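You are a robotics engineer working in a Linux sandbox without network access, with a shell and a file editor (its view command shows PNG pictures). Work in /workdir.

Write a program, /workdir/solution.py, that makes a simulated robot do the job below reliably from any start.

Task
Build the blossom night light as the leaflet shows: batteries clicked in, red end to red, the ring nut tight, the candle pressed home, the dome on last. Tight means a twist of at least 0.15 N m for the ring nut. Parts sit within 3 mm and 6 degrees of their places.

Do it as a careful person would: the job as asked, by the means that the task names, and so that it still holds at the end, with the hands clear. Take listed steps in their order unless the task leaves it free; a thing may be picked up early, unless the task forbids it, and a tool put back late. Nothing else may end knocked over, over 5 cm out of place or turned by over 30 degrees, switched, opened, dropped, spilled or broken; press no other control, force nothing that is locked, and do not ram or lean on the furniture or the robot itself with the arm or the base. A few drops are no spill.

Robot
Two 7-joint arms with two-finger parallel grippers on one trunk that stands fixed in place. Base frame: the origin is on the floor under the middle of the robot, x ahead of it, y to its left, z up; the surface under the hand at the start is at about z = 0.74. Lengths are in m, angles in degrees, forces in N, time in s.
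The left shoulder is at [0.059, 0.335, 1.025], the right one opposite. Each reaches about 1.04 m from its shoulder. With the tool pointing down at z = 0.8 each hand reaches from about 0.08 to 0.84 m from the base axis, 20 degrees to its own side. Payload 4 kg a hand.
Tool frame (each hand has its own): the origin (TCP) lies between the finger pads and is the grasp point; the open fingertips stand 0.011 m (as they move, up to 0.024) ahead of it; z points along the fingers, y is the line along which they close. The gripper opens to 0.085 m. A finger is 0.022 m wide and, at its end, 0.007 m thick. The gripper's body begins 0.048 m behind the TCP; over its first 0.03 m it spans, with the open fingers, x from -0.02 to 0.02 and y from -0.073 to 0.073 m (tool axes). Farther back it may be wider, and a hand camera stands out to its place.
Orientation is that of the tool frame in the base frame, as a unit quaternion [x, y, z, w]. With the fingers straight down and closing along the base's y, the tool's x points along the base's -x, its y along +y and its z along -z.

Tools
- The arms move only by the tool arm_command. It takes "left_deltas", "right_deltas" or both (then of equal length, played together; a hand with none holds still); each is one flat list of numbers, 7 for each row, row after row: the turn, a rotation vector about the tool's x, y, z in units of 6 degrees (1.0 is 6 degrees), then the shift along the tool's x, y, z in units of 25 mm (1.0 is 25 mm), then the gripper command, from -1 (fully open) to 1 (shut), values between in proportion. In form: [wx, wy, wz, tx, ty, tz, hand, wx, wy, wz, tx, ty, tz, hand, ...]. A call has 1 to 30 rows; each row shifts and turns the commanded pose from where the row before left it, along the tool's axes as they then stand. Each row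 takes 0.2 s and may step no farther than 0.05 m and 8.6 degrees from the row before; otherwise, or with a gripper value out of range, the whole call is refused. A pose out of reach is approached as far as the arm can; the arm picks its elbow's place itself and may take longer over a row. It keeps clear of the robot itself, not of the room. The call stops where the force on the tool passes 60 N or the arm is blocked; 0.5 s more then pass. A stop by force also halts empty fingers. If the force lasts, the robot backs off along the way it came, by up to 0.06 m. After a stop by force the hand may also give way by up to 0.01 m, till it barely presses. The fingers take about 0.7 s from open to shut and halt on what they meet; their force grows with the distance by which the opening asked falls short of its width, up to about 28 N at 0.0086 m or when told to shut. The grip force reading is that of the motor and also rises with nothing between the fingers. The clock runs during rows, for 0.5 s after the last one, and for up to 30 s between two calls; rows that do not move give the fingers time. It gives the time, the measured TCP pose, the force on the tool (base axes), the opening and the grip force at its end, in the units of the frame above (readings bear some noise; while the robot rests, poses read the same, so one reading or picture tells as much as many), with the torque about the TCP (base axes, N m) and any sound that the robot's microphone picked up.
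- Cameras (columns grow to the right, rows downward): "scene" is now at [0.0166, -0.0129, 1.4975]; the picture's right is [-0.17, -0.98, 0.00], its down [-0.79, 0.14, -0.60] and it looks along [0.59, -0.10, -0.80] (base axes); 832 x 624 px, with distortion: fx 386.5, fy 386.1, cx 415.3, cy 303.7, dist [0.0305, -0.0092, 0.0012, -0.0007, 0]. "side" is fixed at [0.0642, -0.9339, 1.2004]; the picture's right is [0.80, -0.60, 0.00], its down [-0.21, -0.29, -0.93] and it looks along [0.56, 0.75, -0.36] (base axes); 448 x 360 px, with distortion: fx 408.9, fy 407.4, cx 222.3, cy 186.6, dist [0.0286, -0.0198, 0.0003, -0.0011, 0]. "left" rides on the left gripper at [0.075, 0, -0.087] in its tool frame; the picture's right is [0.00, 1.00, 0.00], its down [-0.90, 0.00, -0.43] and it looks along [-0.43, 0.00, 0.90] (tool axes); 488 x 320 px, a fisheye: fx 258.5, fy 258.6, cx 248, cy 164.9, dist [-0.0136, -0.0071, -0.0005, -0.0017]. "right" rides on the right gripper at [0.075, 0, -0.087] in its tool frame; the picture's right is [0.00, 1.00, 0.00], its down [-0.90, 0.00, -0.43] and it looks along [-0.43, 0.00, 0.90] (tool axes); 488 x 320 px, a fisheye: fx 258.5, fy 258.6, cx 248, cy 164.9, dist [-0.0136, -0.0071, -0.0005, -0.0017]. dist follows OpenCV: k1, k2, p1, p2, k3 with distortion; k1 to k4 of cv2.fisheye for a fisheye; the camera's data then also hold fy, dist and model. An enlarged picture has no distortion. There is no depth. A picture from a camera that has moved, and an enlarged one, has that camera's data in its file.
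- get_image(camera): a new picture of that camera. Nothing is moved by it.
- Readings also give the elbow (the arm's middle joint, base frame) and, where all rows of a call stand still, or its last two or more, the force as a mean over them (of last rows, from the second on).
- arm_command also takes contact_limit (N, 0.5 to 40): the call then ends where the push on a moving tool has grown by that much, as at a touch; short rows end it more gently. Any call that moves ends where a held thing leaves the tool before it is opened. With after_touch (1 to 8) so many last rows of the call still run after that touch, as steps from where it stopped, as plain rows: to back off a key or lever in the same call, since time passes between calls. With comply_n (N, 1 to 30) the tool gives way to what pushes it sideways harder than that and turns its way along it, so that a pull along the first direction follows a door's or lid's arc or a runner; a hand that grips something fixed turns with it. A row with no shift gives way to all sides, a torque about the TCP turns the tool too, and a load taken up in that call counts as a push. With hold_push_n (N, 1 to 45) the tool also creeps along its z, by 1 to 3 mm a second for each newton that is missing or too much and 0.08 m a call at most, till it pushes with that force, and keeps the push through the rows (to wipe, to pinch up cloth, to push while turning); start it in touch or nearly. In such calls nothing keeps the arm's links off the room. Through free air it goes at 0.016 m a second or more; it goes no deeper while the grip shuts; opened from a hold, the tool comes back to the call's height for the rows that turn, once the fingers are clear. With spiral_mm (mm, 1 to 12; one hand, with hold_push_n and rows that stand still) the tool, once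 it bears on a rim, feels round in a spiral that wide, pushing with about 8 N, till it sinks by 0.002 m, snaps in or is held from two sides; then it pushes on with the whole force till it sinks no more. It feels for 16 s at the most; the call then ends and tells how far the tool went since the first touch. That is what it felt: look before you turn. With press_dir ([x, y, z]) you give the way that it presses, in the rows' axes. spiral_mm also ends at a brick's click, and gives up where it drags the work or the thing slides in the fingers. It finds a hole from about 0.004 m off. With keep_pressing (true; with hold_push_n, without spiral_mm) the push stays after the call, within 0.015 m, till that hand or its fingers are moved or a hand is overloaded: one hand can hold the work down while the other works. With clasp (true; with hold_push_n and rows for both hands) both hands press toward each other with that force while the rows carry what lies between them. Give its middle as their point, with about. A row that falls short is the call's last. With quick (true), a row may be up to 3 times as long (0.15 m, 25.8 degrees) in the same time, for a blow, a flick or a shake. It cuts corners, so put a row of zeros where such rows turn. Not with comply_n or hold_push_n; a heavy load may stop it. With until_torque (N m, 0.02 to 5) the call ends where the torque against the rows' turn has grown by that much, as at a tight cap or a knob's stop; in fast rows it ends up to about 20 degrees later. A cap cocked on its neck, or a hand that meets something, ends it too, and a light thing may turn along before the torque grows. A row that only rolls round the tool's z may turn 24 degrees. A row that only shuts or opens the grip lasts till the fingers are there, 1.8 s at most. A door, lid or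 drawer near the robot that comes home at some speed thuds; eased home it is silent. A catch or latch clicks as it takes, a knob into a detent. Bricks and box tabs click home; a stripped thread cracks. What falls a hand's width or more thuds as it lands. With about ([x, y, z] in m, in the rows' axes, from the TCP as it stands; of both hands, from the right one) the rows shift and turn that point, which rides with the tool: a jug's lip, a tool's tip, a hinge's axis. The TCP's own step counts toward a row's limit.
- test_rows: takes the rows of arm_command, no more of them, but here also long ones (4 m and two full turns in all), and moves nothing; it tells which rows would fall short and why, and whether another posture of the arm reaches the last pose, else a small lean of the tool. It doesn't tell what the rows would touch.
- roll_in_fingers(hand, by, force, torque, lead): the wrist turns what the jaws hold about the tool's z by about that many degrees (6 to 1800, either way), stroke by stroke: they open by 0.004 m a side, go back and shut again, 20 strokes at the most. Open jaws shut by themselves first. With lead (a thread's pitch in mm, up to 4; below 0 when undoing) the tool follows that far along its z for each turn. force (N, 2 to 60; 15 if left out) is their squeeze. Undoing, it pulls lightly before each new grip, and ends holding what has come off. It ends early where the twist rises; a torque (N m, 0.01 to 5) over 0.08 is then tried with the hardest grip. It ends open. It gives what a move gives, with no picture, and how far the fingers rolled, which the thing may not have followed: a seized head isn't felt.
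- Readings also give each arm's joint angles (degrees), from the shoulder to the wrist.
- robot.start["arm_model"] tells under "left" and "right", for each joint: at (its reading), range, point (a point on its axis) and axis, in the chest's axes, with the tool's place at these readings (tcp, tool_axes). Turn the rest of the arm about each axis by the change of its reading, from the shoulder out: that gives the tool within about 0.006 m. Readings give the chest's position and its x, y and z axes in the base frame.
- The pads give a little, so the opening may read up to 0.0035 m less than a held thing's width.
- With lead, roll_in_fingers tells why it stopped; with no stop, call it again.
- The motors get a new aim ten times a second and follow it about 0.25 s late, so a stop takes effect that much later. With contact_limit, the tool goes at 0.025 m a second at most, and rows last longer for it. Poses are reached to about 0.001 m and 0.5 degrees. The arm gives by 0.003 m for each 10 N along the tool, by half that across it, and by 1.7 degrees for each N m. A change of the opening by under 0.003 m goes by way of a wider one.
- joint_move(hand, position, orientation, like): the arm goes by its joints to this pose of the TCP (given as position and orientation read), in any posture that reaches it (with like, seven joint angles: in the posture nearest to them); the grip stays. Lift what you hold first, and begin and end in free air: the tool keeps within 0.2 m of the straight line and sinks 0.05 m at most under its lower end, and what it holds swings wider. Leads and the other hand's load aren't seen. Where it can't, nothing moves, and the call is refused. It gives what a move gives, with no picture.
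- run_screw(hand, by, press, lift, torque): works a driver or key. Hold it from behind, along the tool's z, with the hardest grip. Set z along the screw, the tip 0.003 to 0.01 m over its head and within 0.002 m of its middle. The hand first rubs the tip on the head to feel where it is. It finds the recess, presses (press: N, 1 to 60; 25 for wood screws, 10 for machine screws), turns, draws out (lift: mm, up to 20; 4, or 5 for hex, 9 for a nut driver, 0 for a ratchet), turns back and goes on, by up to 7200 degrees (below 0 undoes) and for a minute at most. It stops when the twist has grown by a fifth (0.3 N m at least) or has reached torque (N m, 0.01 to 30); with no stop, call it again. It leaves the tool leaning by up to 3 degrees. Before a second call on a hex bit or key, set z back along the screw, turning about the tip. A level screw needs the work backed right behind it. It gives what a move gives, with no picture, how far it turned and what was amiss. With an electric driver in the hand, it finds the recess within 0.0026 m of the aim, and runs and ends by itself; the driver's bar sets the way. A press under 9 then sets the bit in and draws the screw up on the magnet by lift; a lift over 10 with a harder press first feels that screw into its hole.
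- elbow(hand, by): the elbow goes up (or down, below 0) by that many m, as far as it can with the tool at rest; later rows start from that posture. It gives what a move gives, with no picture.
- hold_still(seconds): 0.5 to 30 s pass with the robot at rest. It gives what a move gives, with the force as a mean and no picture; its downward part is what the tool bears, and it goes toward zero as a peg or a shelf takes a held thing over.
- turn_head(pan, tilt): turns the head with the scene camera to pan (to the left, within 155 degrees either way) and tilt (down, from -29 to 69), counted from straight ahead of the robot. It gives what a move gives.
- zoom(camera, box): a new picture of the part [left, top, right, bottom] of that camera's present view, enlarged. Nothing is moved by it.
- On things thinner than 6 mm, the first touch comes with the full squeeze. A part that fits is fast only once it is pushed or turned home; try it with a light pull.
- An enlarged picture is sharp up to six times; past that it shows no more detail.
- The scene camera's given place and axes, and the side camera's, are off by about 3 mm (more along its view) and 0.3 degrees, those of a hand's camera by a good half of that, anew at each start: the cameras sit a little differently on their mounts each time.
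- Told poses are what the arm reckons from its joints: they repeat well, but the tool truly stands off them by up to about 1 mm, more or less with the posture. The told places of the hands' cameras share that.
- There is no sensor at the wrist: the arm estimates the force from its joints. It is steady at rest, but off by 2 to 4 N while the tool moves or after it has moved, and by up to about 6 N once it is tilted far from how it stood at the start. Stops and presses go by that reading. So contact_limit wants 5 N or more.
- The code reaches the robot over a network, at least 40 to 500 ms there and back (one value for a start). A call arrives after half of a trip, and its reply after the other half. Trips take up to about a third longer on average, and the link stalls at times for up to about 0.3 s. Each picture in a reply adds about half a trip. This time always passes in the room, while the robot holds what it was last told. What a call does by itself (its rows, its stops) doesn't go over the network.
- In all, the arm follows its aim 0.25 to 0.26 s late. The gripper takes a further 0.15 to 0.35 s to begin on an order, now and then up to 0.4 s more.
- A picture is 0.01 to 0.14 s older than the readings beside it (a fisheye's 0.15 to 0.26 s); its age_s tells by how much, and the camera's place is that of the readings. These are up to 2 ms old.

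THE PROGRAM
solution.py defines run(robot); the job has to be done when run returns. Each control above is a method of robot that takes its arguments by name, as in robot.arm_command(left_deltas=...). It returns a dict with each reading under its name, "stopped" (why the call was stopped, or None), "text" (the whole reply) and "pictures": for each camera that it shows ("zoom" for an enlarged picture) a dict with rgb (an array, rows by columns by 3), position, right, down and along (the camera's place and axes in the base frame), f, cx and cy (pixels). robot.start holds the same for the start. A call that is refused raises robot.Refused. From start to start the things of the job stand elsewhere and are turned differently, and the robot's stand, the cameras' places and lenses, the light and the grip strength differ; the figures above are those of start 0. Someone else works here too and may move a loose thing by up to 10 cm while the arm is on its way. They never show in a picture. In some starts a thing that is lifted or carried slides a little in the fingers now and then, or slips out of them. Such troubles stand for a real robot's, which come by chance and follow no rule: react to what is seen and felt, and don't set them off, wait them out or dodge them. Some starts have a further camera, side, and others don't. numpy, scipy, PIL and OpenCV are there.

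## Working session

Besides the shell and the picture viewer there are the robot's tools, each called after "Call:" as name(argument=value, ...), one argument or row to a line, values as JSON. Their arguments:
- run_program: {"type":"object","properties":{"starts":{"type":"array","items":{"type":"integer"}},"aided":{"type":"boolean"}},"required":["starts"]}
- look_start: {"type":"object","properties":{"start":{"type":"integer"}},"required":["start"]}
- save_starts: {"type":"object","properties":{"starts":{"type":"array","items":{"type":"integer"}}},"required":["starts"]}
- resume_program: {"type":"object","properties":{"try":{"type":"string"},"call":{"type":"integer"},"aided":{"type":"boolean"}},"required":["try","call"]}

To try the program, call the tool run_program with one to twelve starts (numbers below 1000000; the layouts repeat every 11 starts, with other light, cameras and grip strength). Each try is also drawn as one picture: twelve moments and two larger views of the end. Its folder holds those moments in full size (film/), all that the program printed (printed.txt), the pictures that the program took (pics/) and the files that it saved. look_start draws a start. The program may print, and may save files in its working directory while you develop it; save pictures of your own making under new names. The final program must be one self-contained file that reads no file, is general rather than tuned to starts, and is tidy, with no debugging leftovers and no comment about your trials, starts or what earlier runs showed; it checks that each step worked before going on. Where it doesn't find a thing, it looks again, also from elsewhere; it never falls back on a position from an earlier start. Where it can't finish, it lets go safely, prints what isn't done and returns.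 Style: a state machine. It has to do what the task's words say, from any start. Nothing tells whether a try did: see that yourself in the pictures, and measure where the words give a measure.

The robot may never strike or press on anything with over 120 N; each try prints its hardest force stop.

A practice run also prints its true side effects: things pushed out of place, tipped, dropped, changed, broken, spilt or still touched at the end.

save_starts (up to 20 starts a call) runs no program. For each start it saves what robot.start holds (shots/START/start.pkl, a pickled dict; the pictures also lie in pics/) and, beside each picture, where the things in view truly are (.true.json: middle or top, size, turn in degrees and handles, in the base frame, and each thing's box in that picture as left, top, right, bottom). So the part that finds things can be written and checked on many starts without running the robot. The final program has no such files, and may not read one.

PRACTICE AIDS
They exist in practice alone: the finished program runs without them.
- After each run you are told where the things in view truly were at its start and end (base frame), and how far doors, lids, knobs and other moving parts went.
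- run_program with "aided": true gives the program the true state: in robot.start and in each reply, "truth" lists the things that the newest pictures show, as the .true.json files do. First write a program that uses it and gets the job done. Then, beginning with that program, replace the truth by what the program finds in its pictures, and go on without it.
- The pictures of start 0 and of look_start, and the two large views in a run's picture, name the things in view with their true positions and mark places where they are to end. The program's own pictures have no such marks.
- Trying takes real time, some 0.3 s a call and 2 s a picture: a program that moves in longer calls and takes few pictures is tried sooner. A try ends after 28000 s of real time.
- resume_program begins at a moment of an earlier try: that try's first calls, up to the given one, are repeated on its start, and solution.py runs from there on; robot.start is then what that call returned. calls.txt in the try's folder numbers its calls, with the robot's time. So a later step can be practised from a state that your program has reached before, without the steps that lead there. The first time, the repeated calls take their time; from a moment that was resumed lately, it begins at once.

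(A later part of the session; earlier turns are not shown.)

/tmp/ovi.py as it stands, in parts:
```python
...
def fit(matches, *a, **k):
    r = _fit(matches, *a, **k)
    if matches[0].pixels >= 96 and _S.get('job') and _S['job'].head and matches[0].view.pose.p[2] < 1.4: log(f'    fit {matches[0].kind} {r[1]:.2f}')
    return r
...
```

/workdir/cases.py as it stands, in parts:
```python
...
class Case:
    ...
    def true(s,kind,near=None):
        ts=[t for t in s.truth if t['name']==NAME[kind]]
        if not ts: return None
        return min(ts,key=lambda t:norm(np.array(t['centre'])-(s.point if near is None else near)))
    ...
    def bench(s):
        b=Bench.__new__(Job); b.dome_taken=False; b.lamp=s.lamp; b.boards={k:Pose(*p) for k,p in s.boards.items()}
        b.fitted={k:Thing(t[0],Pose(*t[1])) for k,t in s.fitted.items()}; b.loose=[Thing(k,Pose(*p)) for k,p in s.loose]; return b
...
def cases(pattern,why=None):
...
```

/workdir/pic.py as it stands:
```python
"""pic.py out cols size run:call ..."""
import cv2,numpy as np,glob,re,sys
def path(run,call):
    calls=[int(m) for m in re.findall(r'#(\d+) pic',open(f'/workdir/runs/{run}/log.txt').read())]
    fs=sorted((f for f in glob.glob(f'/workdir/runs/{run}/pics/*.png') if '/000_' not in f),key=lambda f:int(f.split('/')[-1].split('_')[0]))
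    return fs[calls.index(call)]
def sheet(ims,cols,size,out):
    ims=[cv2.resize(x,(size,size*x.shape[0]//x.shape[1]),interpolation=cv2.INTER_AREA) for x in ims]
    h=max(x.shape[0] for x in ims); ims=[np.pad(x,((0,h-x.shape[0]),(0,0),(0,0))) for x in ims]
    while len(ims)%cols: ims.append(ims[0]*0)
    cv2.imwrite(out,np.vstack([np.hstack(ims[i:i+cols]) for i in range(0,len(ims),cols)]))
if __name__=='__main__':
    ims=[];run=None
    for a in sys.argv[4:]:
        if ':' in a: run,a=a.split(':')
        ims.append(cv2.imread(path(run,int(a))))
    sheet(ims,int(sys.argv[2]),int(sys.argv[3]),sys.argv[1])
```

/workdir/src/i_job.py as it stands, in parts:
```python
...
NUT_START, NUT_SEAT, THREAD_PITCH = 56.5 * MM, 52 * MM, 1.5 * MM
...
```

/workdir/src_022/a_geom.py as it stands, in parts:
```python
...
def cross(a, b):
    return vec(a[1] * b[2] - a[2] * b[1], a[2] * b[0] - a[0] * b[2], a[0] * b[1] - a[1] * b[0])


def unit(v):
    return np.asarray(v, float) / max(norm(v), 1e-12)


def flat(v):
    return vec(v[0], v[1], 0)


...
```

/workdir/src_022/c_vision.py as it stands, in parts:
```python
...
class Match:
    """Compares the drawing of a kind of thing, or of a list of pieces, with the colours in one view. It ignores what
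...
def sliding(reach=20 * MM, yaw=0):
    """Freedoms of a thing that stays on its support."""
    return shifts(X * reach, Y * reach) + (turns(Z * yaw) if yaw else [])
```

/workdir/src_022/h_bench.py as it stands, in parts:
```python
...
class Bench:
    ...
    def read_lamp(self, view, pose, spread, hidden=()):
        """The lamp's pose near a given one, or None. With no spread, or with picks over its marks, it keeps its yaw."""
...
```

View /workdir/v/nz.png

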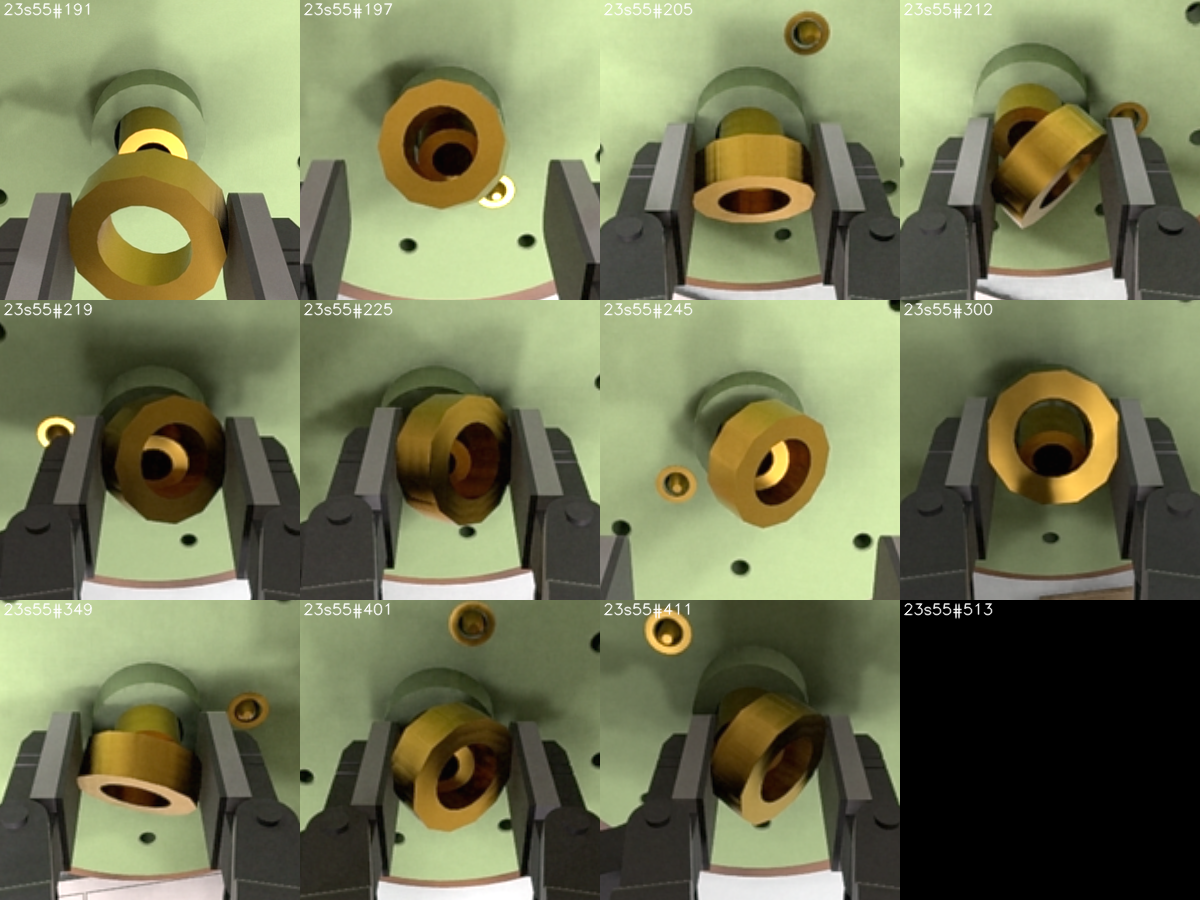

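```bash
cd /workdir; export OMP_NUM_THREADS=1; cat > t_non.py <<'EOF'
from cases import *
def on(v,lamp,h):
    pose=lamp+Z*h
    m=Match('nut',v,pose,pixels=96)
    seen,score=fit([m],pose,sliding())
    away=unit(flat(pose.p-v.pose.p)); d=seen.p-pose.p
    return score,d@away*1000,d@cross(Z,away)*1000
for pat in sys.argv[1:]:
    last=None
    for c in cases(pat):
        if 'tighten' in c.why and 'turn_nut' not in c.why and c.cam!='scene' or (c.run=='023_start55' and 'turn_nut' in c.why and c.call%7==0):
            b=c.bench(); v=c.view; lamp=b.read_lamp(v,b.lamp,10) or b.lamp; t=c.true('nut')
            print(c.tag,t and (t['centre'][2],t['tilt']),'z%.0f op%.0f'%(c.tool.p[2]*1000,c.opening*1000),'s%.2f away %.1f side %.1f'%on(v,lamp,NUT_START))
EOF
python3 t_non.py '019_*' '02[0-3]_*' > /tmp/non.txt; cat /tmp/non.txt
```

```text
19s22#137 (0.802, 0) z823 op45 s0.81 away 1.6 side -0.4
19s22#143 (0.801, 0) z822 op31 s0.66 away 2.3 side 1.7
19s22#150 (0.799, 0) z820 op31 s0.77 away 0.6 side 1.5
19s22#157 (0.799, 0) z820 op31 s0.77 away 0.3 side -1.1
19s22#159 (0.799, 0) z820 op31 s0.80 away 0.3 side -0.9
19s22#161 (0.799, 0) z820 op31 s0.81 away 0.6 side -1.1
19s22#163 (0.799, 0) z820 op31 s0.78 away 1.4 side -0.6
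19s22#165 (0.799, 0) z820 op31 s0.58 away 1.2 side -2.3
19s22#167 (0.799, 0) z820 op31 s0.70 away 1.3 side -1.4
19s22#169 (0.799, 0) z820 op31 s0.66 away 1.0 side -1.3
19s22#171 (0.799, 0) z820 op31 s0.70 away 1.7 side -0.8
19s22#173 (0.798, 0) z820 op31 s0.64 away 1.7 side 2.9
19s22#175 (0.798, 0) z820 op31 s0.73 away 0.6 side 2.0
19s22#177 (0.798, 0) z820 op31 s0.76 away 0.6 side 1.9
19s22#179 (0.798, 0) z820 op31 s0.76 away -0.0 side 1.7
19s22#181 (0.798, 0) z820 op31 s0.77 away -0.4 side 1.7
19s22#188 (0.798, 0) z819 op31 s0.74 away -0.7 side -0.9
19s22#190 (0.798, 0) z819 op31 s0.74 away -0.3 side -1.7
19s22#192 (0.798, 0) z819 op31 s0.74 away -0.2 side -0.2
19s22#194 (0.798, 0) z819 op31 s0.75 away -0.5 side 0.6
19s22#196 (0.798, 0) z819 op31 s0.76 away -0.6 side 0.8
19s22#198 (0.798, 0) z819 op31 s0.79 away -0.8 side 0.9
19s22#200 (0.798, 0) z819 op31 s0.76 away -1.4 side 0.3
19s22#202 (0.798, 0) z819 op31 s0.76 away -1.1 side -0.7
19s22#204 (0.798, 0) z819 op31 s0.78 away -0.7 side -0.4
19s22#206 (0.798, 0) z819 op31 s0.78 away -0.0 side -1.0
19s22#208 (0.798, 0) z819 op31 s0.62 away -0.0 side -2.0
19s22#210 (0.797, 0) z819 op31 s0.62 away 0.1 side -1.9
19s22#212 (0.797, 0) z819 op31 s0.68 away 0.4 side -1.2
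19s22#214 (0.797, 0) z818 op31 s0.62 away 1.0 side -1.3
19s23#102 (0.802, 0) z821 op46 s0.77 away 1.1 side -0.5
19s23#108 (0.801, 0) z817 op32 s0.65 away 2.1 side -0.5
19s23#115 (0.8, 0) z818 op32 s0.81 away -0.1 side 0.8
19s23#122 (0.799, 0) z820 op32 s0.81 away 0.3 side 0.1
19s23#124 (0.799, 0) z820 op32 s0.80 away 0.2 side 0.2
19s23#126 (0.799, 0) z820 op32 s0.83 away -0.3 side -0.4
19s23#128 (0.799, 0) z820 op32 s0.83 away -1.4 side -0.3
19s23#130 (0.799, 0) z819 op32 s0.82 away 0.2 side 0.4
19s23#132 (0.799, 0) z819 op32 s0.77 away 1.0 side 0.2
19s23#134 (0.799, 0) z819 op32 s0.74 away 1.0 side 0.0
19s23#136 (0.799, 0) z819 op32 s0.70 away 0.1 side -0.2
19s23#138 (0.799, 0) z819 op32 s0.70 away 0.5 side -0.3
19s23#140 (0.798, 0) z819 op32 s0.67 away -0.1 side 0.7
19s23#142 (0.798, 0) z819 op32 s0.75 away -0.5 side 1.2
19s23#144 (0.798, 0) z819 op32 s0.78 away -0.5 side 1.3
19s23#146 (0.798, 0) z819 op32 s0.78 away -0.5 side 1.2
19s23#153 (0.798, 0) z817 op32 s0.75 away -0.4 side -1.1
19s23#155 (0.798, 0) z817 op32 s0.75 away -0.3 side -1.9
19s23#157 (0.798, 0) z817 op32 s0.76 away 0.2 side -1.2
19s23#159 (0.798, 0) z817 op32 s0.73 away -0.4 side -0.4
19s23#161 (0.798, 0) z817 op32 s0.72 away -0.5 side 0.3
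19s23#163 (0.798, 0) z817 op32 s0.79 away -0.5 side 0.6
19s23#165 (0.798, 0) z816 op32 s0.77 away -1.3 side 0.3
19s23#167 (0.798, 0) z817 op32 s0.77 away -1.5 side -0.1
19s23#169 (0.798, 0) z816 op32 s0.79 away -0.6 side -0.1
19s23#171 (0.798, 0) z816 op32 s0.81 away -0.5 side -0.2
19s23#173 (0.798, 0) z816 op32 s0.79 away -1.3 side -0.6
19s23#175 (0.798, 0) z816 op32 s0.79 away 0.1 side 0.6
19s23#177 (0.797, 0) z816 op32 s0.74 away 0.5 side -0.2
19s23#179 (0.797, 0) z816 op31 s0.70 away -0.0 side 0.1
19s23#181 (0.797, 0) z816 op31 s0.64 away -1.2 side -1.1
19s24#105 (0.802, 0) z823 op46 s0.79 away 1.2 side -0.8
19s24#111 (0.801, 0) z821 op31 s0.77 away 1.8 side 1.2
19s24#118 (0.799, 0) z820 op31 s0.78 away -0.0 side -0.7
19s24#125 (0.799, 0) z820 op31 s0.83 away 0.0 side -1.0
19s24#127 (0.799, 0) z820 op31 s0.79 away 0.7 side 0.2
19s24#129 (0.799, 0) z820 op31 s0.76 away 1.3 side -0.3
19s24#131 (0.799, 0) z819 op31 s0.75 away 1.5 side 0.3
19s24#133 (0.799, 0) z819 op31 s0.75 away 1.2 side -0.1
19s24#135 (0.799, 0) z819 op31 s0.73 away 2.0 side 0.4
19s24#137 (0.799, 0) z819 op31 s0.70 away 1.2 side 1.2
19s24#139 (0.799, 0) z819 op31 s0.76 away 0.7 side 1.3
19s24#141 (0.798, 0) z819 op31 s0.78 away 0.4 side 1.1
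19s24#143 (0.798, 0) z819 op31 s0.78 away 0.2 side 1.2
19s24#145 (0.798, 0) z819 op31 s0.78 away 0.1 side 0.7
19s24#147 (0.798, 0) z819 op31 s0.76 away -0.3 side -0.1
19s24#149 (0.798, 0) z819 op31 s0.76 away -0.3 side -0.1
19s24#156 (0.798, 0) z818 op31 s0.74 away 0.2 side -0.1
19s24#158 (0.798, 0) z818 op31 s0.74 away -0.6 side 0.2
19s24#160 (0.798, 0) z818 op31 s0.78 away -0.6 side 0.7
19s24#162 (0.798, 0) z818 op31 s0.76 away -1.3 side 1.0
19s24#164 (0.798, 0) z818 op31 s0.77 away -1.2 side -0.2
19s24#166 (0.798, 0) z817 op31 s0.79 away -0.7 side -0.7
19s24#168 (0.798, 0) z817 op31 s0.78 away 0.2 side -0.7
19s24#170 (0.798, 0) z817 op31 s0.79 away -0.3 side -0.5
19s24#172 (0.798, 0) z817 op31 s0.78 away 0.2 side 0.2
19s24#174 (0.798, 0) z817 op31 s0.74 away 0.7 side -0.4
19s24#176 (0.798, 0) z817 op31 s0.69 away 1.0 side 0.6
19s24#178 (0.797, 0) z817 op31 s0.67 away 0.8 side -0.3
19s24#180 (0.797, 0) z817 op31 s0.70 away 1.3 side -0.4
19s24#182 (0.797, 0) z816 op32 s0.63 away -0.1 side -1.2
19s24#184 (0.797, 0) z816 op31 s0.69 away -0.3 side 0.9
19s26#117 (0.802, 0) z823 op46 s0.75 away 1.8 side -0.9
19s26#123 (0.801, 0) z821 op32 s0.66 away 1.4 side 0.3
19s26#130 (0.8, 0) z820 op31 s0.77 away -0.0 side -0.6
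19s26#137 (0.799, 0) z820 op31 s0.81 away -0.1 side 0.3
19s26#139 (0.799, 0) z820 op31 s0.81 away -1.4 side -0.7
19s26#141 (0.799, 0) z820 op31 s0.81 away -0.1 side 1.0
19s26#143 (0.799, 0) z820 op31 s0.76 away 1.1 side 0.2
19s26#145 (0.799, 0) z819 op31 s0.74 away 0.6 side 0.4
19s26#147 (0.799, 0) z819 op31 s0.67 away 0.1 side -0.3
19s26#149 (0.799, 0) z819 op31 s0.69 away 0.3 side -0.2
19s26#151 (0.799, 0) z819 op31 s0.66 away -0.5 side 0.1
19s26#153 (0.799, 0) z819 op31 s0.74 away -0.8 side 1.1
19s26#155 (0.798, 0) z819 op31 s0.78 away -0.9 side 0.1
19s26#157 (0.798, 0) z819 op31 s0.78 away -0.9 side 0.1
19s26#159 (0.798, 0) z819 op31 s0.77 away -0.9 side -0.4
19s26#161 (0.798, 0) z819 op31 s0.76 away -0.5 side -0.7
19s26#168 (0.798, 0) z818 op31 s0.74 away 0.2 side -1.4
19s26#170 (0.798, 0) z817 op31 s0.73 away -0.3 side -0.5
19s26#172 (0.798, 0) z817 op31 s0.73 away -0.2 side -0.1
19s26#174 (0.798, 0) z817 op31 s0.74 away -0.3 side -0.5
19s26#176 (0.798, 0) z817 op31 s0.77 away -1.6 side 0.4
19s26#178 (0.798, 0) z817 op31 s0.76 away -1.7 side -0.2
19s26#180 (0.798, 0) z817 op31 s0.77 away -0.9 side -0.3
19s26#182 (0.798, 0) z817 op31 s0.79 away -0.6 side -0.1
19s26#184 (0.798, 0) z817 op31 s0.81 away -1.4 side -0.5
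19s26#186 (0.798, 0) z817 op31 s0.77 away -0.1 side 0.5
19s26#188 (0.798, 0) z817 op31 s0.68 away -0.2 side -0.6
19s26#190 (0.798, 0) z817 op31 s0.64 away -0.7 side -0.7
19s26#192 (0.797, 0) z817 op31 s0.64 away -1.8 side 0.2
19s26#194 (0.797, 0) z816 op31 s0.62 away -0.7 side -0.4
19s26#196 (0.797, 0) z816 op31 s0.58 away -0.8 side -0.5
19s27#125 (0.802, 0) z823 op45 s0.81 away 1.2 side 0.3
19s27#131 (0.801, 0) z822 op31 s0.76 away 1.3 side 0.7
19s27#138 (0.8, 0) z819 op31 s0.77 away 0.4 side 0.3
19s27#145 (0.799, 0) z820 op31 s0.77 away 0.9 side -0.6
19s27#147 (0.799, 0) z820 op31 s0.80 away 1.1 side 0.1
19s27#149 (0.799, 0) z820 op31 s0.82 away 0.4 side -0.3
19s27#151 (0.799, 0) z820 op31 s0.78 away 1.6 side 0.4
19s27#153 (0.799, 0) z820 op31 s0.68 away 1.3 side -0.3
19s27#155 (0.799, 0) z820 op31 s0.72 away 1.1 side -0.6
19s27#157 (0.799, 0) z820 op31 s0.70 away 0.5 side -0.7
19s27#159 (0.799, 0) z819 op31 s0.68 away 0.3 side -0.8
19s27#161 (0.799, 0) z819 op31 s0.68 away 0.1 side -0.1
19s27#163 (0.798, 0) z819 op31 s0.74 away -0.1 side 1.5
19s27#165 (0.798, 0) z819 op31 s0.74 away -0.0 side 0.7
19s27#167 (0.798, 0) z819 op31 s0.75 away -0.2 side 0.8
19s27#169 (0.798, 0) z819 op31 s0.76 away -0.3 side 0.2
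19s27#176 (0.798, 0) z820 op31 s0.74 away 0.3 side -2.4
19s27#178 (0.798, 0) z819 op31 s0.73 away 0.8 side -0.7
19s27#180 (0.798, 0) z819 op31 s0.73 away 1.2 side -0.3
19s27#182 (0.798, 0) z819 op31 s0.73 away 0.5 side 0.1
19s27#184 (0.798, 0) z819 op31 s0.74 away 0.4 side 0.5
19s27#186 (0.798, 0) z819 op31 s0.73 away -0.4 side 1.1
19s27#188 (0.798, 0) z819 op31 s0.72 away -0.9 side 0.4
19s27#190 (0.798, 0) z819 op31 s0.74 away 0.0 side -0.4
19s27#192 (0.798, 0) z819 op31 s0.76 away 0.2 side -0.0
19s27#194 (0.798, 0) z819 op31 s0.81 away -0.3 side -0.4
19s27#196 (0.798, 0) z819 op31 s0.75 away 1.1 side 0.4
19s27#198 (0.798, 0) z819 op31 s0.67 away 0.5 side -0.6
19s27#200 (0.797, 0) z819 op31 s0.66 away 0.1 side -0.7
19s27#202 (0.797, 0) z819 op31 s0.66 away -0.2 side -1.2
19s27#204 (0.797, 0) z818 op31 s0.67 away -0.1 side -0.9
19s28#105 (0.802, 0) z821 op46 s0.71 away 2.7 side 0.5
19s28#111 (0.801, 0) z821 op32 s0.78 away 0.5 side 0.0
19s28#118 (0.799, 0) z820 op32 s0.78 away -0.0 side -0.8
19s28#125 (0.799, 0) z819 op32 s0.81 away 0.2 side 0.5
19s28#127 (0.799, 0) z819 op32 s0.77 away 1.3 side -0.2
19s28#129 (0.799, 0) z819 op32 s0.74 away 1.1 side -0.4
19s28#131 (0.799, 0) z819 op32 s0.72 away 0.8 side -0.1
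19s28#133 (0.799, 0) z819 op32 s0.73 away 1.2 side -0.6
19s28#135 (0.799, 0) z819 op32 s0.66 away 0.8 side 1.1
19s28#137 (0.799, 0) z819 op32 s0.75 away 0.1 side 1.2
19s28#139 (0.799, 0) z819 op32 s0.78 away 0.2 side 0.8
19s28#141 (0.798, 0) z818 op32 s0.79 away 0.0 side 0.7
19s28#143 (0.798, 0) z818 op32 s0.78 away -0.5 side 0.9
19s28#145 (0.798, 0) z818 op32 s0.76 away -0.5 side 0.2
19s28#147 (0.798, 0) z818 op32 s0.76 away -0.6 side -0.4
19s28#149 (0.798, 0) z818 op32 s0.76 away -0.7 side -0.7
19s28#156 (0.798, 0) z817 op32 s0.79 away -1.1 side -0.2
19s28#158 (0.798, 0) z817 op32 s0.80 away -0.9 side 0.1
19s28#160 (0.798, 0) z816 op32 s0.78 away -1.4 side -0.3
19s28#162 (0.798, 0) z816 op32 s0.78 away -1.3 side -0.8
19s28#164 (0.798, 0) z816 op32 s0.77 away -0.5 side -1.1
19s28#166 (0.798, 0) z816 op32 s0.80 away -0.4 side -0.6
19s28#168 (0.798, 0) z816 op32 s0.80 away -1.4 side -1.2
19s28#170 (0.798, 0) z816 op32 s0.81 away -0.4 side 1.1
19s28#172 (0.798, 0) z816 op32 s0.75 away 0.6 side -0.4
19s28#174 (0.798, 0) z816 op32 s0.71 away 0.5 side -0.8
19s28#176 (0.798, 0) z816 op32 s0.65 away -0.0 side -0.0
19s28#178 (0.798, 0) z816 op32 s0.66 away 0.9 side -1.6
19s28#180 (0.797, 0) z816 op31 s0.58 away -0.6 side -0.6
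19s28#182 (0.797, 0) z816 op31 s0.69 away -0.5 side 1.9
19s28#184 (0.797, 0) z815 op32 s0.73 away -0.3 side 1.5
19s29#169 (0.802, 0) z819 op45 s0.78 away 1.2 side -0.3
19s29#175 (0.801, 0) z818 op31 s0.73 away 0.5 side 1.0
19s29#182 (0.8, 0) z818 op31 s0.78 away -0.4 side -0.1
19s29#189 (0.799, 0) z820 op31 s0.83 away 0.1 side -0.7
19s29#191 (0.799, 0) z820 op31 s0.82 away -0.6 side -0.3
19s29#193 (0.799, 0) z819 op31 s0.82 away 0.4 side 0.3
19s29#195 (0.799, 0) z819 op31 s0.72 away 0.7 side 0.3
19s29#197 (0.799, 0) z819 op31 s0.56 away -0.2 side -2.1
19s29#199 (0.799, 0) z819 op31 s0.59 away 0.3 side -1.0
19s29#201 (0.799, 0) z819 op31 s0.59 away 0.0 side 0.1
19s29#203 (0.799, 0) z819 op31 s0.63 away -1.2 side -0.7
19s29#205 (0.799, 0) z819 op31 s0.73 away -0.9 side 1.4
19s29#207 (0.798, 0) z819 op31 s0.77 away -0.8 side 1.5
19s29#209 (0.798, 0) z819 op31 s0.80 away -0.8 side 1.1
19s29#211 (0.798, 0) z819 op31 s0.77 away -1.2 side 0.7
19s29#213 (0.798, 0) z819 op31 s0.75 away -1.0 side -0.0
19s29#220 (0.798, 0) z818 op31 s0.78 away -0.7 side -0.1
19s29#222 (0.798, 0) z818 op31 s0.79 away -0.2 side 0.1
19s29#224 (0.798, 0) z818 op31 s0.74 away -0.7 side 0.6
19s29#226 (0.798, 0) z818 op31 s0.76 away -1.0 side 0.8
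19s29#228 (0.798, 0) z818 op31 s0.77 away -1.6 side 0.8
19s29#230 (0.798, 0) z817 op31 s0.75 away -1.6 side -0.4
19s29#232 (0.798, 0) z817 op31 s0.76 away -0.8 side -0.7
19s29#234 (0.798, 0) z817 op31 s0.82 away -0.9 side -0.4
19s29#236 (0.798, 0) z817 op31 s0.83 away -1.6 side 0.1
19s29#238 (0.798, 0) z817 op31 s0.79 away -0.2 side 0.1
19s29#240 (0.798, 0) z817 op31 s0.69 away -0.4 side 0.0
19s29#242 (0.798, 0) z817 op31 s0.58 away -1.5 side -1.5
19s29#244 (0.797, 0) z817 op31 s0.55 away -1.4 side -2.1
19s29#246 (0.797, 0) z816 op32 s0.58 away -1.0 side -0.3
19s29#248 (0.797, 0) z815 op32 s0.54 away -2.0 side 0.1
19s30#123 (0.802, 0) z823 op45 s0.79 away 1.7 side 0.3
19s30#129 (0.801, 0) z822 op31 s0.76 away 1.0 side 0.6
19s30#136 (0.8, 0) z818 op31 s0.80 away 0.1 side 0.4
19s30#143 (0.799, 0) z820 op31 s0.81 away 0.1 side -0.0
19s30#145 (0.799, 0) z820 op31 s0.80 away 0.0 side -0.2
19s30#147 (0.799, 0) z820 op31 s0.82 away -0.0 side -0.3
19s30#149 (0.799, 0) z820 op31 s0.84 away -0.3 side -0.5
19s30#151 (0.799, 0) z820 op31 s0.79 away 0.4 side 0.6
19s30#153 (0.799, 0) z820 op31 s0.76 away 0.4 side -0.2
19s30#155 (0.799, 0) z820 op31 s0.72 away 0.2 side -0.0
19s30#157 (0.799, 0) z820 op31 s0.69 away -0.1 side -0.6
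19s30#159 (0.798, 0) z820 op31 s0.72 away 0.5 side 0.3
19s30#161 (0.798, 0) z820 op31 s0.70 away -0.1 side 0.8
19s30#163 (0.798, 0) z820 op31 s0.75 away -0.6 side 0.9
19s30#165 (0.798, 0) z820 op31 s0.77 away -0.1 side 0.6
19s30#167 (0.798, 0) z819 op31 s0.78 away -0.4 side 0.6
19s30#174 (0.798, 0) z817 op31 s0.77 away 0.6 side -1.1
19s30#176 (0.798, 0) z817 op31 s0.76 away 0.3 side -0.3
19s30#178 (0.798, 0) z817 op31 s0.76 away 0.0 side 0.7
19s30#180 (0.798, 0) z817 op31 s0.78 away -0.2 side 0.1
19s30#182 (0.798, 0) z817 op31 s0.79 away -1.1 side 0.6
19s30#184 (0.798, 0) z817 op31 s0.79 away -1.6 side -0.5
19s30#186 (0.798, 0) z817 op31 s0.79 away -0.7 side -0.5
19s30#188 (0.798, 0) z817 op31 s0.81 away -0.8 side -0.6
19s30#190 (0.798, 0) z817 op31 s0.82 away -1.5 side -0.2
19s30#192 (0.798, 0) z817 op31 s0.78 away 0.0 side 0.4
19s30#194 (0.798, 0) z816 op31 s0.73 away -0.1 side 0.1
19s30#196 (0.798, 0) z816 op31 s0.70 away -0.7 side 0.1
19s30#198 (0.797, 0) z816 op31 s0.64 away -1.2 side -0.1
19s30#200 (0.797, 0) z816 op31 s0.66 away -1.0 side -0.9
19s31#148 (0.802, 0) z822 op45 s0.85 away 1.5 side 0.7
19s31#154 (0.801, 0) z822 op31 s0.78 away 0.7 side -1.0
19s31#161 (0.799, 0) z821 op31 s0.81 away 1.0 side -0.6
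19s31#168 (0.799, 0) z820 op31 s0.79 away 0.3 side 0.0
19s31#170 (0.799, 0) z820 op31 s0.84 away -0.3 side -0.3
19s31#172 (0.799, 0) z820 op31 s0.84 away -0.8 side 0.3
19s31#174 (0.799, 0) z820 op31 s0.83 away -0.2 side 1.2
19s31#176 (0.799, 0) z819 op31 s0.78 away -0.1 side 1.0
19s31#178 (0.799, 0) z819 op31 s0.78 away -0.6 side 0.8
19s31#180 (0.799, 0) z819 op31 s0.70 away -1.1 side -0.8
19s31#182 (0.799, 0) z819 op31 s0.61 away -1.2 side -1.4
19s31#184 (0.798, 0) z819 op31 s0.70 away -0.8 side -0.8
19s31#186 (0.798, 0) z819 op31 s0.75 away -0.7 side -1.0
19s31#188 (0.798, 0) z819 op31 s0.78 away -0.3 side -1.0
19s31#190 (0.798, 0) z819 op31 s0.79 away -0.1 side -1.3
19s31#192 (0.798, 0) z819 op31 s0.78 away 0.2 side -0.6
19s31#199 (0.798, 0) z819 op31 s0.76 away 0.1 side -0.1
19s31#201 (0.798, 0) z819 op31 s0.77 away 0.5 side 0.2
19s31#203 (0.798, 0) z819 op31 s0.78 away 0.3 side 0.2
19s31#205 (0.798, 0) z819 op31 s0.80 away 0.3 side 1.3
19s31#207 (0.798, 0) z819 op31 s0.80 away -0.0 side 1.1
19s31#209 (0.798, 0) z819 op31 s0.77 away -0.7 side 1.0
< truncated lines 269-363 >
...way 0.9 side 1.3
21s34#148 (0.8, 0) z818 op31 s0.75 away 1.7 side 0.1
21s34#150 (0.8, 0) z818 op31 s0.73 away 1.6 side 0.8
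21s34#152 (0.8, 0) z818 op31 s0.72 away 1.0 side 0.7
21s34#154 (0.8, 0) z818 op31 s0.68 away 1.1 side -0.7
21s34#156 (0.8, 0) z818 op31 s0.66 away 0.7 side 2.1
21s34#158 (0.8, 0) z818 op31 s0.74 away 0.3 side 1.5
21s34#160 (0.8, 0) z818 op31 s0.77 away 0.0 side 1.3
21s34#162 (0.8, 0) z818 op31 s0.78 away -0.1 side 0.6
21s34#164 (0.8, 0) z818 op31 s0.77 away -0.2 side 0.3
21s34#166 (0.8, 0) z818 op31 s0.76 away -0.2 side 0.1
21s34#168 (0.8, 0) z818 op31 s0.76 away -0.2 side -0.8
21s34#170 (0.799, 0) z818 op31 s0.78 away -0.1 side -1.1
21s34#177 (0.799, 0) z817 op31 s0.82 away 0.1 side 0.2
21s34#179 (0.799, 0) z816 op31 s0.82 away -0.2 side 0.4
21s34#181 (0.799, 0) z816 op31 s0.81 away 0.2 side 0.3
21s34#183 (0.799, 0) z816 op31 s0.80 away -0.1 side -0.3
21s34#185 (0.799, 0) z816 op31 s0.82 away -0.3 side -0.4
21s34#187 (0.799, 0) z816 op31 s0.79 away 0.3 side -0.7
21s34#189 (0.799, 0) z816 op31 s0.80 away -0.9 side -0.6
21s34#191 (0.799, 0) z816 op31 s0.80 away -0.3 side 1.2
21s34#193 (0.799, 0) z816 op31 s0.76 away 1.2 side 0.3
21s34#195 (0.799, 0) z816 op31 s0.74 away 0.7 side 0.0
21s34#197 (0.799, 0) z816 op31 s0.67 away 0.3 side 0.5
21s34#199 (0.799, 0) z816 op31 s0.69 away 0.8 side -0.6
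21s34#201 (0.799, 0) z816 op31 s0.67 away 0.2 side 2.3
21s34#203 (0.799, 0) z815 op31 s0.72 away -0.6 side 2.2
21s34#205 (0.799, 0) z815 op31 s0.77 away -0.6 side 1.7
21s34#207 (0.798, 0) z815 op31 s0.77 away -0.9 side 0.7
21s34#209 (0.798, 0) z815 op31 s0.76 away -1.0 side 0.5
21s34#211 (0.798, 0) z815 op31 s0.74 away -1.0 side 0.0
21s34#213 (0.798, 0) z815 op31 s0.74 away -1.0 side -0.4
21s34#215 (0.798, 0) z815 op31 s0.73 away -1.2 side -1.0
21s34#222 (0.798, 0) z817 op31 s0.76 away -1.5 side 0.1
21s34#224 (0.798, 0) z817 op31 s0.80 away -1.4 side -0.1
21s34#226 (0.798, 0) z817 op31 s0.78 away -1.5 side 0.1
21s34#228 (0.798, 0) z816 op31 s0.78 away -1.8 side -1.0
21s34#230 (0.798, 0) z817 op31 s0.78 away -0.8 side -1.2
21s34#232 (0.798, 0) z817 op31 s0.78 away -0.2 side -1.7
21s34#234 (0.798, 0) z817 op31 s0.79 away -1.2 side -1.1
21s34#236 (0.798, 0) z817 op31 s0.79 away 0.1 side 1.3
21s34#238 (0.798, 0) z816 op31 s0.72 away 1.2 side -0.1
21s34#240 (0.798, 0) z816 op31 s0.70 away 1.7 side 0.3
21s34#242 (0.798, 0) z816 op31 s0.63 away 0.8 side -0.3
21s34#244 (0.797, 0) z816 op31 s0.62 away 1.5 side 0.1
21s34#246 (0.797, 0) z816 op31 s0.54 away -0.5 side 0.3
21s34#248 (0.797, 0) z816 op31 s0.70 away -0.6 side 2.6
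21s35#67 (0.802, 0) z822 op45 s0.77 away 2.5 side 0.0
21s35#73 (0.801, 0) z821 op31 s0.68 away 2.1 side 0.0
21s35#80 (0.8, 0) z820 op31 s0.75 away 0.3 side 0.0
21s35#87 (0.799, 0) z818 op31 s0.81 away 0.9 side -0.4
21s35#89 (0.799, 0) z818 op31 s0.84 away -0.2 side -0.4
21s35#91 (0.799, 0) z818 op31 s0.82 away 0.8 side 0.6
21s35#93 (0.799, 0) z818 op31 s0.77 away 1.2 side 0.1
21s35#95 (0.799, 0) z818 op31 s0.72 away 1.0 side -0.3
21s35#97 (0.799, 0) z818 op31 s0.67 away 0.8 side -1.0
21s35#99 (0.799, 0) z818 op31 s0.63 away 1.3 side 0.0
21s35#101 (0.799, 0) z818 op31 s0.68 away 0.6 side 1.2
21s35#103 (0.799, 0) z818 op31 s0.74 away -0.3 side 1.7
21s35#105 (0.798, 0) z818 op31 s0.77 away -0.1 side 1.5
21s35#107 (0.798, 0) z818 op31 s0.78 away -0.5 side 1.0
21s35#109 (0.798, 0) z818 op31 s0.77 away -0.8 side 1.1
21s35#111 (0.798, 0) z818 op31 s0.74 away -0.3 side 0.3
21s35#118 (0.798, 0) z817 op31 s0.76 away -0.0 side -1.4
21s35#120 (0.798, 0) z817 op31 s0.71 away -0.1 side -0.1
21s35#122 (0.798, 0) z817 op31 s0.72 away -0.5 side -0.3
21s35#124 (0.798, 0) z816 op31 s0.78 away -0.4 side 0.2
21s35#126 (0.798, 0) z816 op31 s0.73 away -1.0 side 0.4
21s35#128 (0.798, 0) z816 op31 s0.78 away -1.1 side -0.6
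21s35#130 (0.798, 0) z816 op31 s0.77 away -0.7 side -1.1
21s35#132 (0.798, 0) z816 op31 s0.79 away -0.0 side -0.4
21s35#134 (0.798, 0) z816 op31 s0.83 away -0.7 side -0.7
21s35#136 (0.798, 0) z816 op31 s0.76 away 0.6 side 0.0
21s35#138 (0.798, 0) z816 op31 s0.70 away 0.5 side -0.7
21s35#140 (0.798, 0) z816 op31 s0.67 away 0.1 side -1.2
21s35#142 (0.797, 0) z816 op31 s0.66 away -1.0 side -1.4
21s35#144 (0.797, 0) z816 op31 s0.66 away 0.2 side -1.2
21s35#146 (0.797, 0) z815 op32 s0.61 away -0.7 side -1.0
21s36#85 (0.802, 0) z822 op45 s0.81 away 1.7 side 0.0
21s36#91 (0.801, 0) z822 op31 s0.74 away 1.5 side 1.4
21s36#98 (0.8, 0) z821 op31 s0.78 away 0.3 side 0.2
21s36#105 (0.799, 0) z821 op31 s0.82 away 0.3 side -0.3
21s36#107 (0.799, 0) z821 op31 s0.83 away 0.7 side -0.5
21s36#109 (0.799, 0) z821 op31 s0.78 away 1.6 side 0.4
21s36#111 (0.799, 0) z821 op31 s0.68 away 1.0 side 0.1
21s36#113 (0.799, 0) z821 op31 s0.75 away 1.3 side -0.2
21s36#115 (0.799, 0) z820 op31 s0.69 away 1.0 side -0.7
21s36#117 (0.799, 0) z820 op31 s0.70 away 1.6 side 0.1
21s36#119 (0.799, 0) z820 op31 s0.71 away 0.7 side 1.4
21s36#121 (0.799, 0) z820 op31 s0.76 away 0.4 side 1.4
21s36#123 (0.798, 0) z820 op31 s0.79 away 0.5 side 1.1
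21s36#125 (0.798, 0) z820 op31 s0.80 away -0.0 side 1.1
21s36#127 (0.798, 0) z820 op31 s0.79 away 0.2 side 0.7
21s36#129 (0.798, 0) z820 op31 s0.77 away -0.1 side 0.5
21s36#136 (0.798, 0) z816 op31 s0.76 away 0.0 side -0.6
21s36#138 (0.798, 0) z816 op31 s0.73 away -0.5 side 0.2
21s36#140 (0.798, 0) z816 op31 s0.71 away -0.5 side 0.6
21s36#142 (0.798, 0) z816 op31 s0.80 away -0.4 side 0.7
21s36#144 (0.798, 0) z816 op31 s0.78 away -0.7 side 0.5
21s36#146 (0.798, 0) z816 op31 s0.77 away -1.2 side -0.2
21s36#148 (0.798, 0) z816 op31 s0.78 away -0.5 side -0.2
21s36#150 (0.798, 0) z816 op31 s0.81 away -0.2 side -0.3
21s36#152 (0.798, 0) z816 op31 s0.82 away -0.2 side -0.3
21s36#154 (0.798, 0) z816 op31 s0.78 away 0.6 side 0.2
21s36#156 (0.798, 0) z816 op31 s0.59 away -0.2 side -0.8
21s36#158 (0.798, 0) z816 op31 s0.67 away 0.5 side -0.9
21s36#160 (0.797, 0) z816 op31 s0.64 away -0.8 side -1.5
21s36#162 (0.797, 0) z816 op31 s0.59 away 0.7 side -1.0
21s36#164 (0.797, 0) z816 op31 s0.70 away 0.2 side -0.4
21s38#69 (0.802, 0) z821 op45 s0.71 away 2.7 side -0.0
21s38#75 (0.801, 0) z815 op31 s0.77 away 0.0 side 0.4
21s39#165 (0.805, 19) z827 op46 s0.68 away 3.2 side -0.8
21s39#171 (0.801, 0) z822 op32 s0.77 away 2.2 side -1.1
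21s39#178 (0.799, 0) z819 op32 s0.77 away 1.4 side -1.3
21s39#185 (0.799, 0) z818 op31 s0.81 away -0.2 side 0.7
21s39#187 (0.799, 0) z818 op31 s0.76 away 1.0 side -0.9
21s39#189 (0.799, 0) z818 op31 s0.75 away 1.1 side -1.1
21s39#191 (0.799, 0) z818 op31 s0.72 away 1.0 side -0.9
21s39#193 (0.799, 0) z818 op31 s0.72 away 1.1 side -1.6
21s39#195 (0.799, 0) z818 op31 s0.72 away 0.6 side -1.0
21s39#197 (0.799, 0) z818 op31 s0.74 away 0.6 side 0.6
21s39#199 (0.799, 0) z818 op31 s0.77 away 0.6 side -0.1
21s39#201 (0.798, 0) z818 op31 s0.76 away 0.6 side -0.6
21s39#203 (0.798, 0) z818 op31 s0.76 away 0.7 side -0.7
21s39#205 (0.798, 0) z818 op31 s0.75 away 0.8 side -1.0
21s39#207 (0.798, 0) z818 op31 s0.75 away 0.6 side -1.3
21s39#209 (0.798, 0) z818 op31 s0.75 away 0.7 side -1.6
21s39#216 (0.798, 0) z820 op31 s0.80 away -0.3 side 0.3
21s39#218 (0.798, 0) z820 op31 s0.80 away -0.6 side -0.2
21s39#220 (0.798, 0) z820 op31 s0.76 away -0.8 side 0.5
21s39#222 (0.798, 0) z820 op31 s0.78 away -1.1 side -0.7
21s39#224 (0.798, 0) z820 op31 s0.79 away -0.3 side -1.0
21s39#226 (0.798, 0) z820 op31 s0.80 away -0.4 side -0.7
21s39#228 (0.798, 0) z819 op31 s0.82 away -1.3 side -0.6
21s39#230 (0.798, 0) z819 op31 s0.81 away -0.5 side 1.2
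21s39#232 (0.798, 0) z819 op31 s0.74 away 0.6 side -1.1
21s39#234 (0.798, 0) z819 op31 s0.70 away 0.9 side -1.2
21s39#236 (0.798, 0) z819 op31 s0.70 away 0.7 side -1.5
21s39#238 (0.797, 0) z819 op31 s0.66 away 0.3 side -2.2
21s39#240 (0.797, 0) z819 op31 s0.60 away -0.7 side -2.8
21s39#242 (0.797, 0) z818 op32 s0.66 away -0.1 side -1.0
21s41#200 (0.802, 0) z823 op45 s0.78 away 2.9 side -0.1
21s41#206 (0.801, 0) z822 op31 s0.76 away 1.3 side 1.2
21s41#213 (0.799, 0) z820 op31 s0.76 away 0.6 side 0.5
21s41#220 (0.799, 0) z818 op31 s0.77 away 0.4 side 0.1
21s41#222 (0.799, 0) z818 op31 s0.80 away 0.6 side 0.3
21s41#224 (0.799, 0) z818 op31 s0.80 away 1.0 side 0.1
21s41#226 (0.799, 0) z818 op31 s0.77 away 1.5 side 0.5
21s41#228 (0.799, 0) z818 op31 s0.77 away 1.3 side 1.0
21s41#230 (0.799, 0) z818 op31 s0.74 away 1.6 side 0.9
21s41#232 (0.799, 0) z818 op31 s0.69 away 1.2 side 2.3
21s41#234 (0.799, 0) z818 op31 s0.64 away 0.7 side 2.1
21s41#236 (0.798, 0) z818 op31 s0.70 away 1.4 side 1.0
21s41#238 (0.798, 0) z818 op31 s0.64 away 1.1 side 2.1
21s41#240 (0.798, 0) z817 op31 s0.67 away -0.3 side 2.0
21s41#242 (0.798, 0) z817 op31 s0.75 away -0.2 side 1.2
21s41#244 (0.798, 0) z817 op31 s0.75 away -0.2 side 1.0
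21s41#251 (0.798, 0) z817 op31 s0.76 away 0.5 side -1.2
21s41#253 (0.798, 0) z817 op31 s0.79 away -0.2 side 0.1
21s41#255 (0.798, 0) z817 op31 s0.76 away 1.1 side 0.6
21s41#257 (0.798, 0) z817 op31 s0.79 away 0.2 side 0.9
21s41#259 (0.798, 0) z817 op31 s0.79 away -0.3 side 0.6
21s41#261 (0.798, 0) z817 op31 s0.77 away -0.6 side 0.5
21s41#263 (0.798, 0) z817 op31 s0.78 away -0.4 side -0.1
21s41#265 (0.798, 0) z817 op31 s0.78 away -0.0 side 0.1
21s41#267 (0.798, 0) z817 op31 s0.79 away -0.6 side -0.1
21s41#269 (0.798, 0) z817 op31 s0.75 away 0.7 side 1.4
21s41#271 (0.798, 0) z816 op31 s0.70 away 0.6 side 0.5
21s41#273 (0.798, 0) z816 op31 s0.66 away 0.3 side 1.7
21s41#275 (0.797, 0) z816 op31 s0.57 away -0.9 side 2.2
21s41#277 (0.797, 0) z816 op32 s0.65 away -0.1 side -0.8
21s42#211 (0.802, 0) z825 op46 s0.83 away 1.0 side -0.2
21s42#217 (0.801, 0) z822 op32 s0.77 away 2.8 side 0.3
21s42#224 (0.799, 0) z818 op31 s0.78 away 2.0 side 0.1
21s42#231 (0.799, 0) z820 op31 s0.77 away -0.2 side -0.9
21s42#233 (0.799, 0) z820 op31 s0.81 away -0.1 side -0.8
21s42#235 (0.799, 0) z820 op31 s0.84 away -0.4 side -0.6
21s42#237 (0.799, 0) z820 op31 s0.82 away 0.1 side 0.3
21s42#239 (0.799, 0) z820 op31 s0.58 away -0.5 side 0.8
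21s42#241 (0.799, 0) z820 op31 s0.71 away -0.2 side 0.2
21s42#243 (0.799, 0) z819 op31 s0.63 away -0.2 side -0.1
21s42#245 (0.799, 0) z819 op31 s0.64 away 0.5 side 0.3
21s42#247 (0.798, 0) z819 op31 s0.61 away 0.5 side -0.1
21s42#249 (0.798, 0) z819 op31 s0.68 away 0.1 side 0.7
21s42#251 (0.798, 0) z819 op31 s0.75 away 1.3 side -0.2
21s42#253 (0.798, 0) z819 op31 s0.77 away 1.1 side 0.0
21s42#255 (0.798, 0) z819 op31 s0.76 away 1.3 side 0.4
21s42#262 (0.798, 0) z820 op31 s0.72 away 0.6 side 0.7
21s42#264 (0.798, 0) z820 op31 s0.75 away 0.1 side 0.7
21s42#266 (0.798, 0) z820 op31 s0.72 away -1.2 side 1.0
21s42#268 (0.798, 0) z820 op31 s0.70 away -1.9 side 0.4
21s42#270 (0.798, 0) z820 op31 s0.76 away -0.9 side 0.6
21s42#272 (0.798, 0) z819 op31 s0.72 away -1.8 side 1.3
21s42#274 (0.798, 0) z819 op31 s0.65 away -2.2 side -0.4
21s42#276 (0.798, 0) z819 op31 s0.72 away -1.6 side -1.8
21s42#278 (0.798, 0) z819 op31 s0.77 away -0.9 side -0.3
21s42#280 (0.798, 0) z819 op31 s0.78 away -0.3 side -0.9
21s42#282 (0.798, 0) z819 op31 s0.62 away -1.8 side 1.1
21s42#284 (0.797, 0) z819 op31 s0.61 away -1.5 side 0.2
21s42#286 (0.797, 0) z818 op32 s0.62 away -1.0 side 0.6
21s42#288 (0.797, 0) z818 op32 s0.65 away -0.9 side -0.0
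21s42#290 (0.797, 0) z818 op32 s0.59 away -0.1 side 1.3
21s42#292 (0.797, 0) z817 op32 s0.56 away -1.0 side 0.5
21s42#294 (0.797, 0) z817 op31 s0.68 away -0.7 side 0.3
21s43#83 (0.802, 0) z822 op46 s0.79 away 1.4 side -0.9
21s43#89 (0.801, 0) z822 op31 s0.72 away 2.6 side 0.9
21s43#96 (0.8, 0) z820 op31 s0.79 away 0.2 side 1.1
21s43#103 (0.799, 0) z820 op31 s0.80 away 0.5 side -0.3
21s43#105 (0.799, 0) z820 op31 s0.81 away 0.7 side -0.6
21s43#107 (0.799, 0) z820 op31 s0.81 away 0.2 side -1.6
21s43#109 (0.799, 0) z820 op31 s0.81 away 1.4 side -0.1
21s43#111 (0.799, 0) z820 op31 s0.76 away 1.6 side 0.0
21s43#113 (0.799, 0) z820 op31 s0.74 away 1.2 side -0.4
21s43#115 (0.799, 0) z820 op31 s0.74 away 1.2 side -0.5
21s43#117 (0.799, 0) z820 op31 s0.74 away 1.2 side 0.1
21s43#119 (0.799, 0) z819 op31 s0.68 away 0.8 side -0.0
21s43#121 (0.798, 0) z819 op31 s0.77 away 0.5 side 1.4
21s43#123 (0.798, 0) z819 op31 s0.78 away 0.8 side 1.3
21s43#125 (0.798, 0) z819 op31 s0.78 away 0.2 side 1.6
21s43#127 (0.798, 0) z819 op31 s0.78 away -0.3 side 1.2
21s43#134 (0.798, 0) z818 op31 s0.76 away -0.0 side -1.3
21s43#136 (0.798, 0) z818 op31 s0.76 away 0.1 side -0.8
21s43#138 (0.798, 0) z818 op31 s0.75 away 0.4 side -0.1
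21s43#140 (0.798, 0) z817 op31 s0.74 away 0.0 side 0.1
21s43#142 (0.798, 0) z817 op31 s0.78 away -0.2 side 0.5
21s43#144 (0.798, 0) z817 op31 s0.79 away -0.6 side 0.3
21s43#146 (0.798, 0) z817 op31 s0.77 away -0.5 side -0.2
21s43#148 (0.798, 0) z817 op31 s0.80 away -0.3 side -0.8
21s43#150 (0.798, 0) z817 op31 s0.80 away 0.1 side -0.1
21s43#152 (0.798, 0) z817 op31 s0.80 away 0.2 side -0.5
21s43#154 (0.798, 0) z816 op31 s0.76 away 1.2 side -0.2
21s43#156 (0.798, 0) z817 op31 s0.66 away 1.1 side -0.2
21s43#158 (0.797, 0) z816 op31 s0.62 away -0.1 side -1.3
21s43#160 (0.797, 0) z816 op31 s0.66 away 0.2 side -1.1
21s43#162 (0.797, 0) z815 op32 s0.71 away 1.2 side -0.8
22s44#121 (0.802, 0) z843 op45 s0.82 away 1.0 side -0.7
22s45#203 (0.802, 0) z843 op46 s0.77 away 2.3 side 0.1
22s46#118 (0.802, 0) z843 op45 s0.78 away 2.1 side -0.6
22s47#145 (0.802, 0) z844 op45 s0.79 away 1.1 side -0.8
22s48#123 (0.802, 0) z843 op45 s0.76 away 2.0 side -0.7
22s49#106 (0.802, 0) z839 op45 s0.83 away 1.0 side 0.2
22s50#104 (0.802, 0) z844 op46 s0.72 away 1.9 side 0.6
22s51#126 (0.802, 0) z841 op45 s0.80 away 1.7 side -0.8
22s52#155 (0.802, 0) z842 op45 s0.80 away 1.8 side -0.1
22s53#122 (0.802, 0) z834 op46 s0.85 away 1.0 side 0.2
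22s54#136 (0.802, 0) z837 op45 s0.76 away 1.9 side -0.8
23s55#197 (0.806, 38) z842 op46 s0.73 away -2.7 side -1.8
23s55#245 (0.806, 37) z880 op46 s0.68 away 3.5 side 5.0
23s55#259 (0.807, 48) z819 op29 s0.50 away 5.3 side 1.6
23s55#266 (0.806, 35) z818 op32 s0.63 away -1.2 side -0.3
23s55#280 (0.806, 35) z818 op32 s0.63 away -0.0 side 0.1
23s55#294 (0.806, 35) z818 op32 s0.75 away -2.2 side 1.0
23s55#315 (0.805, 31) z817 op33 s0.64 away 4.1 side -0.1
23s55#329 (0.806, 31) z817 op33 s0.59 away 6.2 side -1.8
23s55#343 (0.806, 32) z817 op33 s0.56 away 6.5 side -1.3
23s55#364 (0.806, 37) z815 op33 s0.54 away 3.1 side -2.6
23s55#378 (0.806, 36) z815 op33 s0.43 away 4.5 side -0.5
23s55#392 (0.806, 36) z815 op33 s0.51 away 5.6 side 0.4
23s56#71 (0.804, 19) z844 op46 s0.74 away 2.2 side 0.4
23s57#66 (0.802, 0) z839 op46 s0.81 away 1.6 side -0.3
23s58#199 (0.798, 180) z837 op46 s0.79 away 1.0 side 0.3
23s58#224 (0.798, 180) z879 op46 s0.74 away 1.3 side 1.4
23s58#499 (0.798, 180) z880 op45 s0.74 away 0.4 side -1.1
23s58#782 (0.798, 180) z880 op45 s0.75 away 0.3 side -0.4
23s58#1065 (0.798, 180) z880 op45 s0.75 away 0.3 side 0.1
23s58#1349 (0.798, 180) z880 op45 s0.74 away -0.0 side -0.4
23s58#1631 (0.798, 180) z878 op45 s0.75 away 0.5 side 0.5
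23s59#68 (0.802, 0) z843 op45 s0.77 away 2.0 side -0.3
23s60#70 (0.802, 0) z843 op45 s0.72 away 1.9 side 0.9
```

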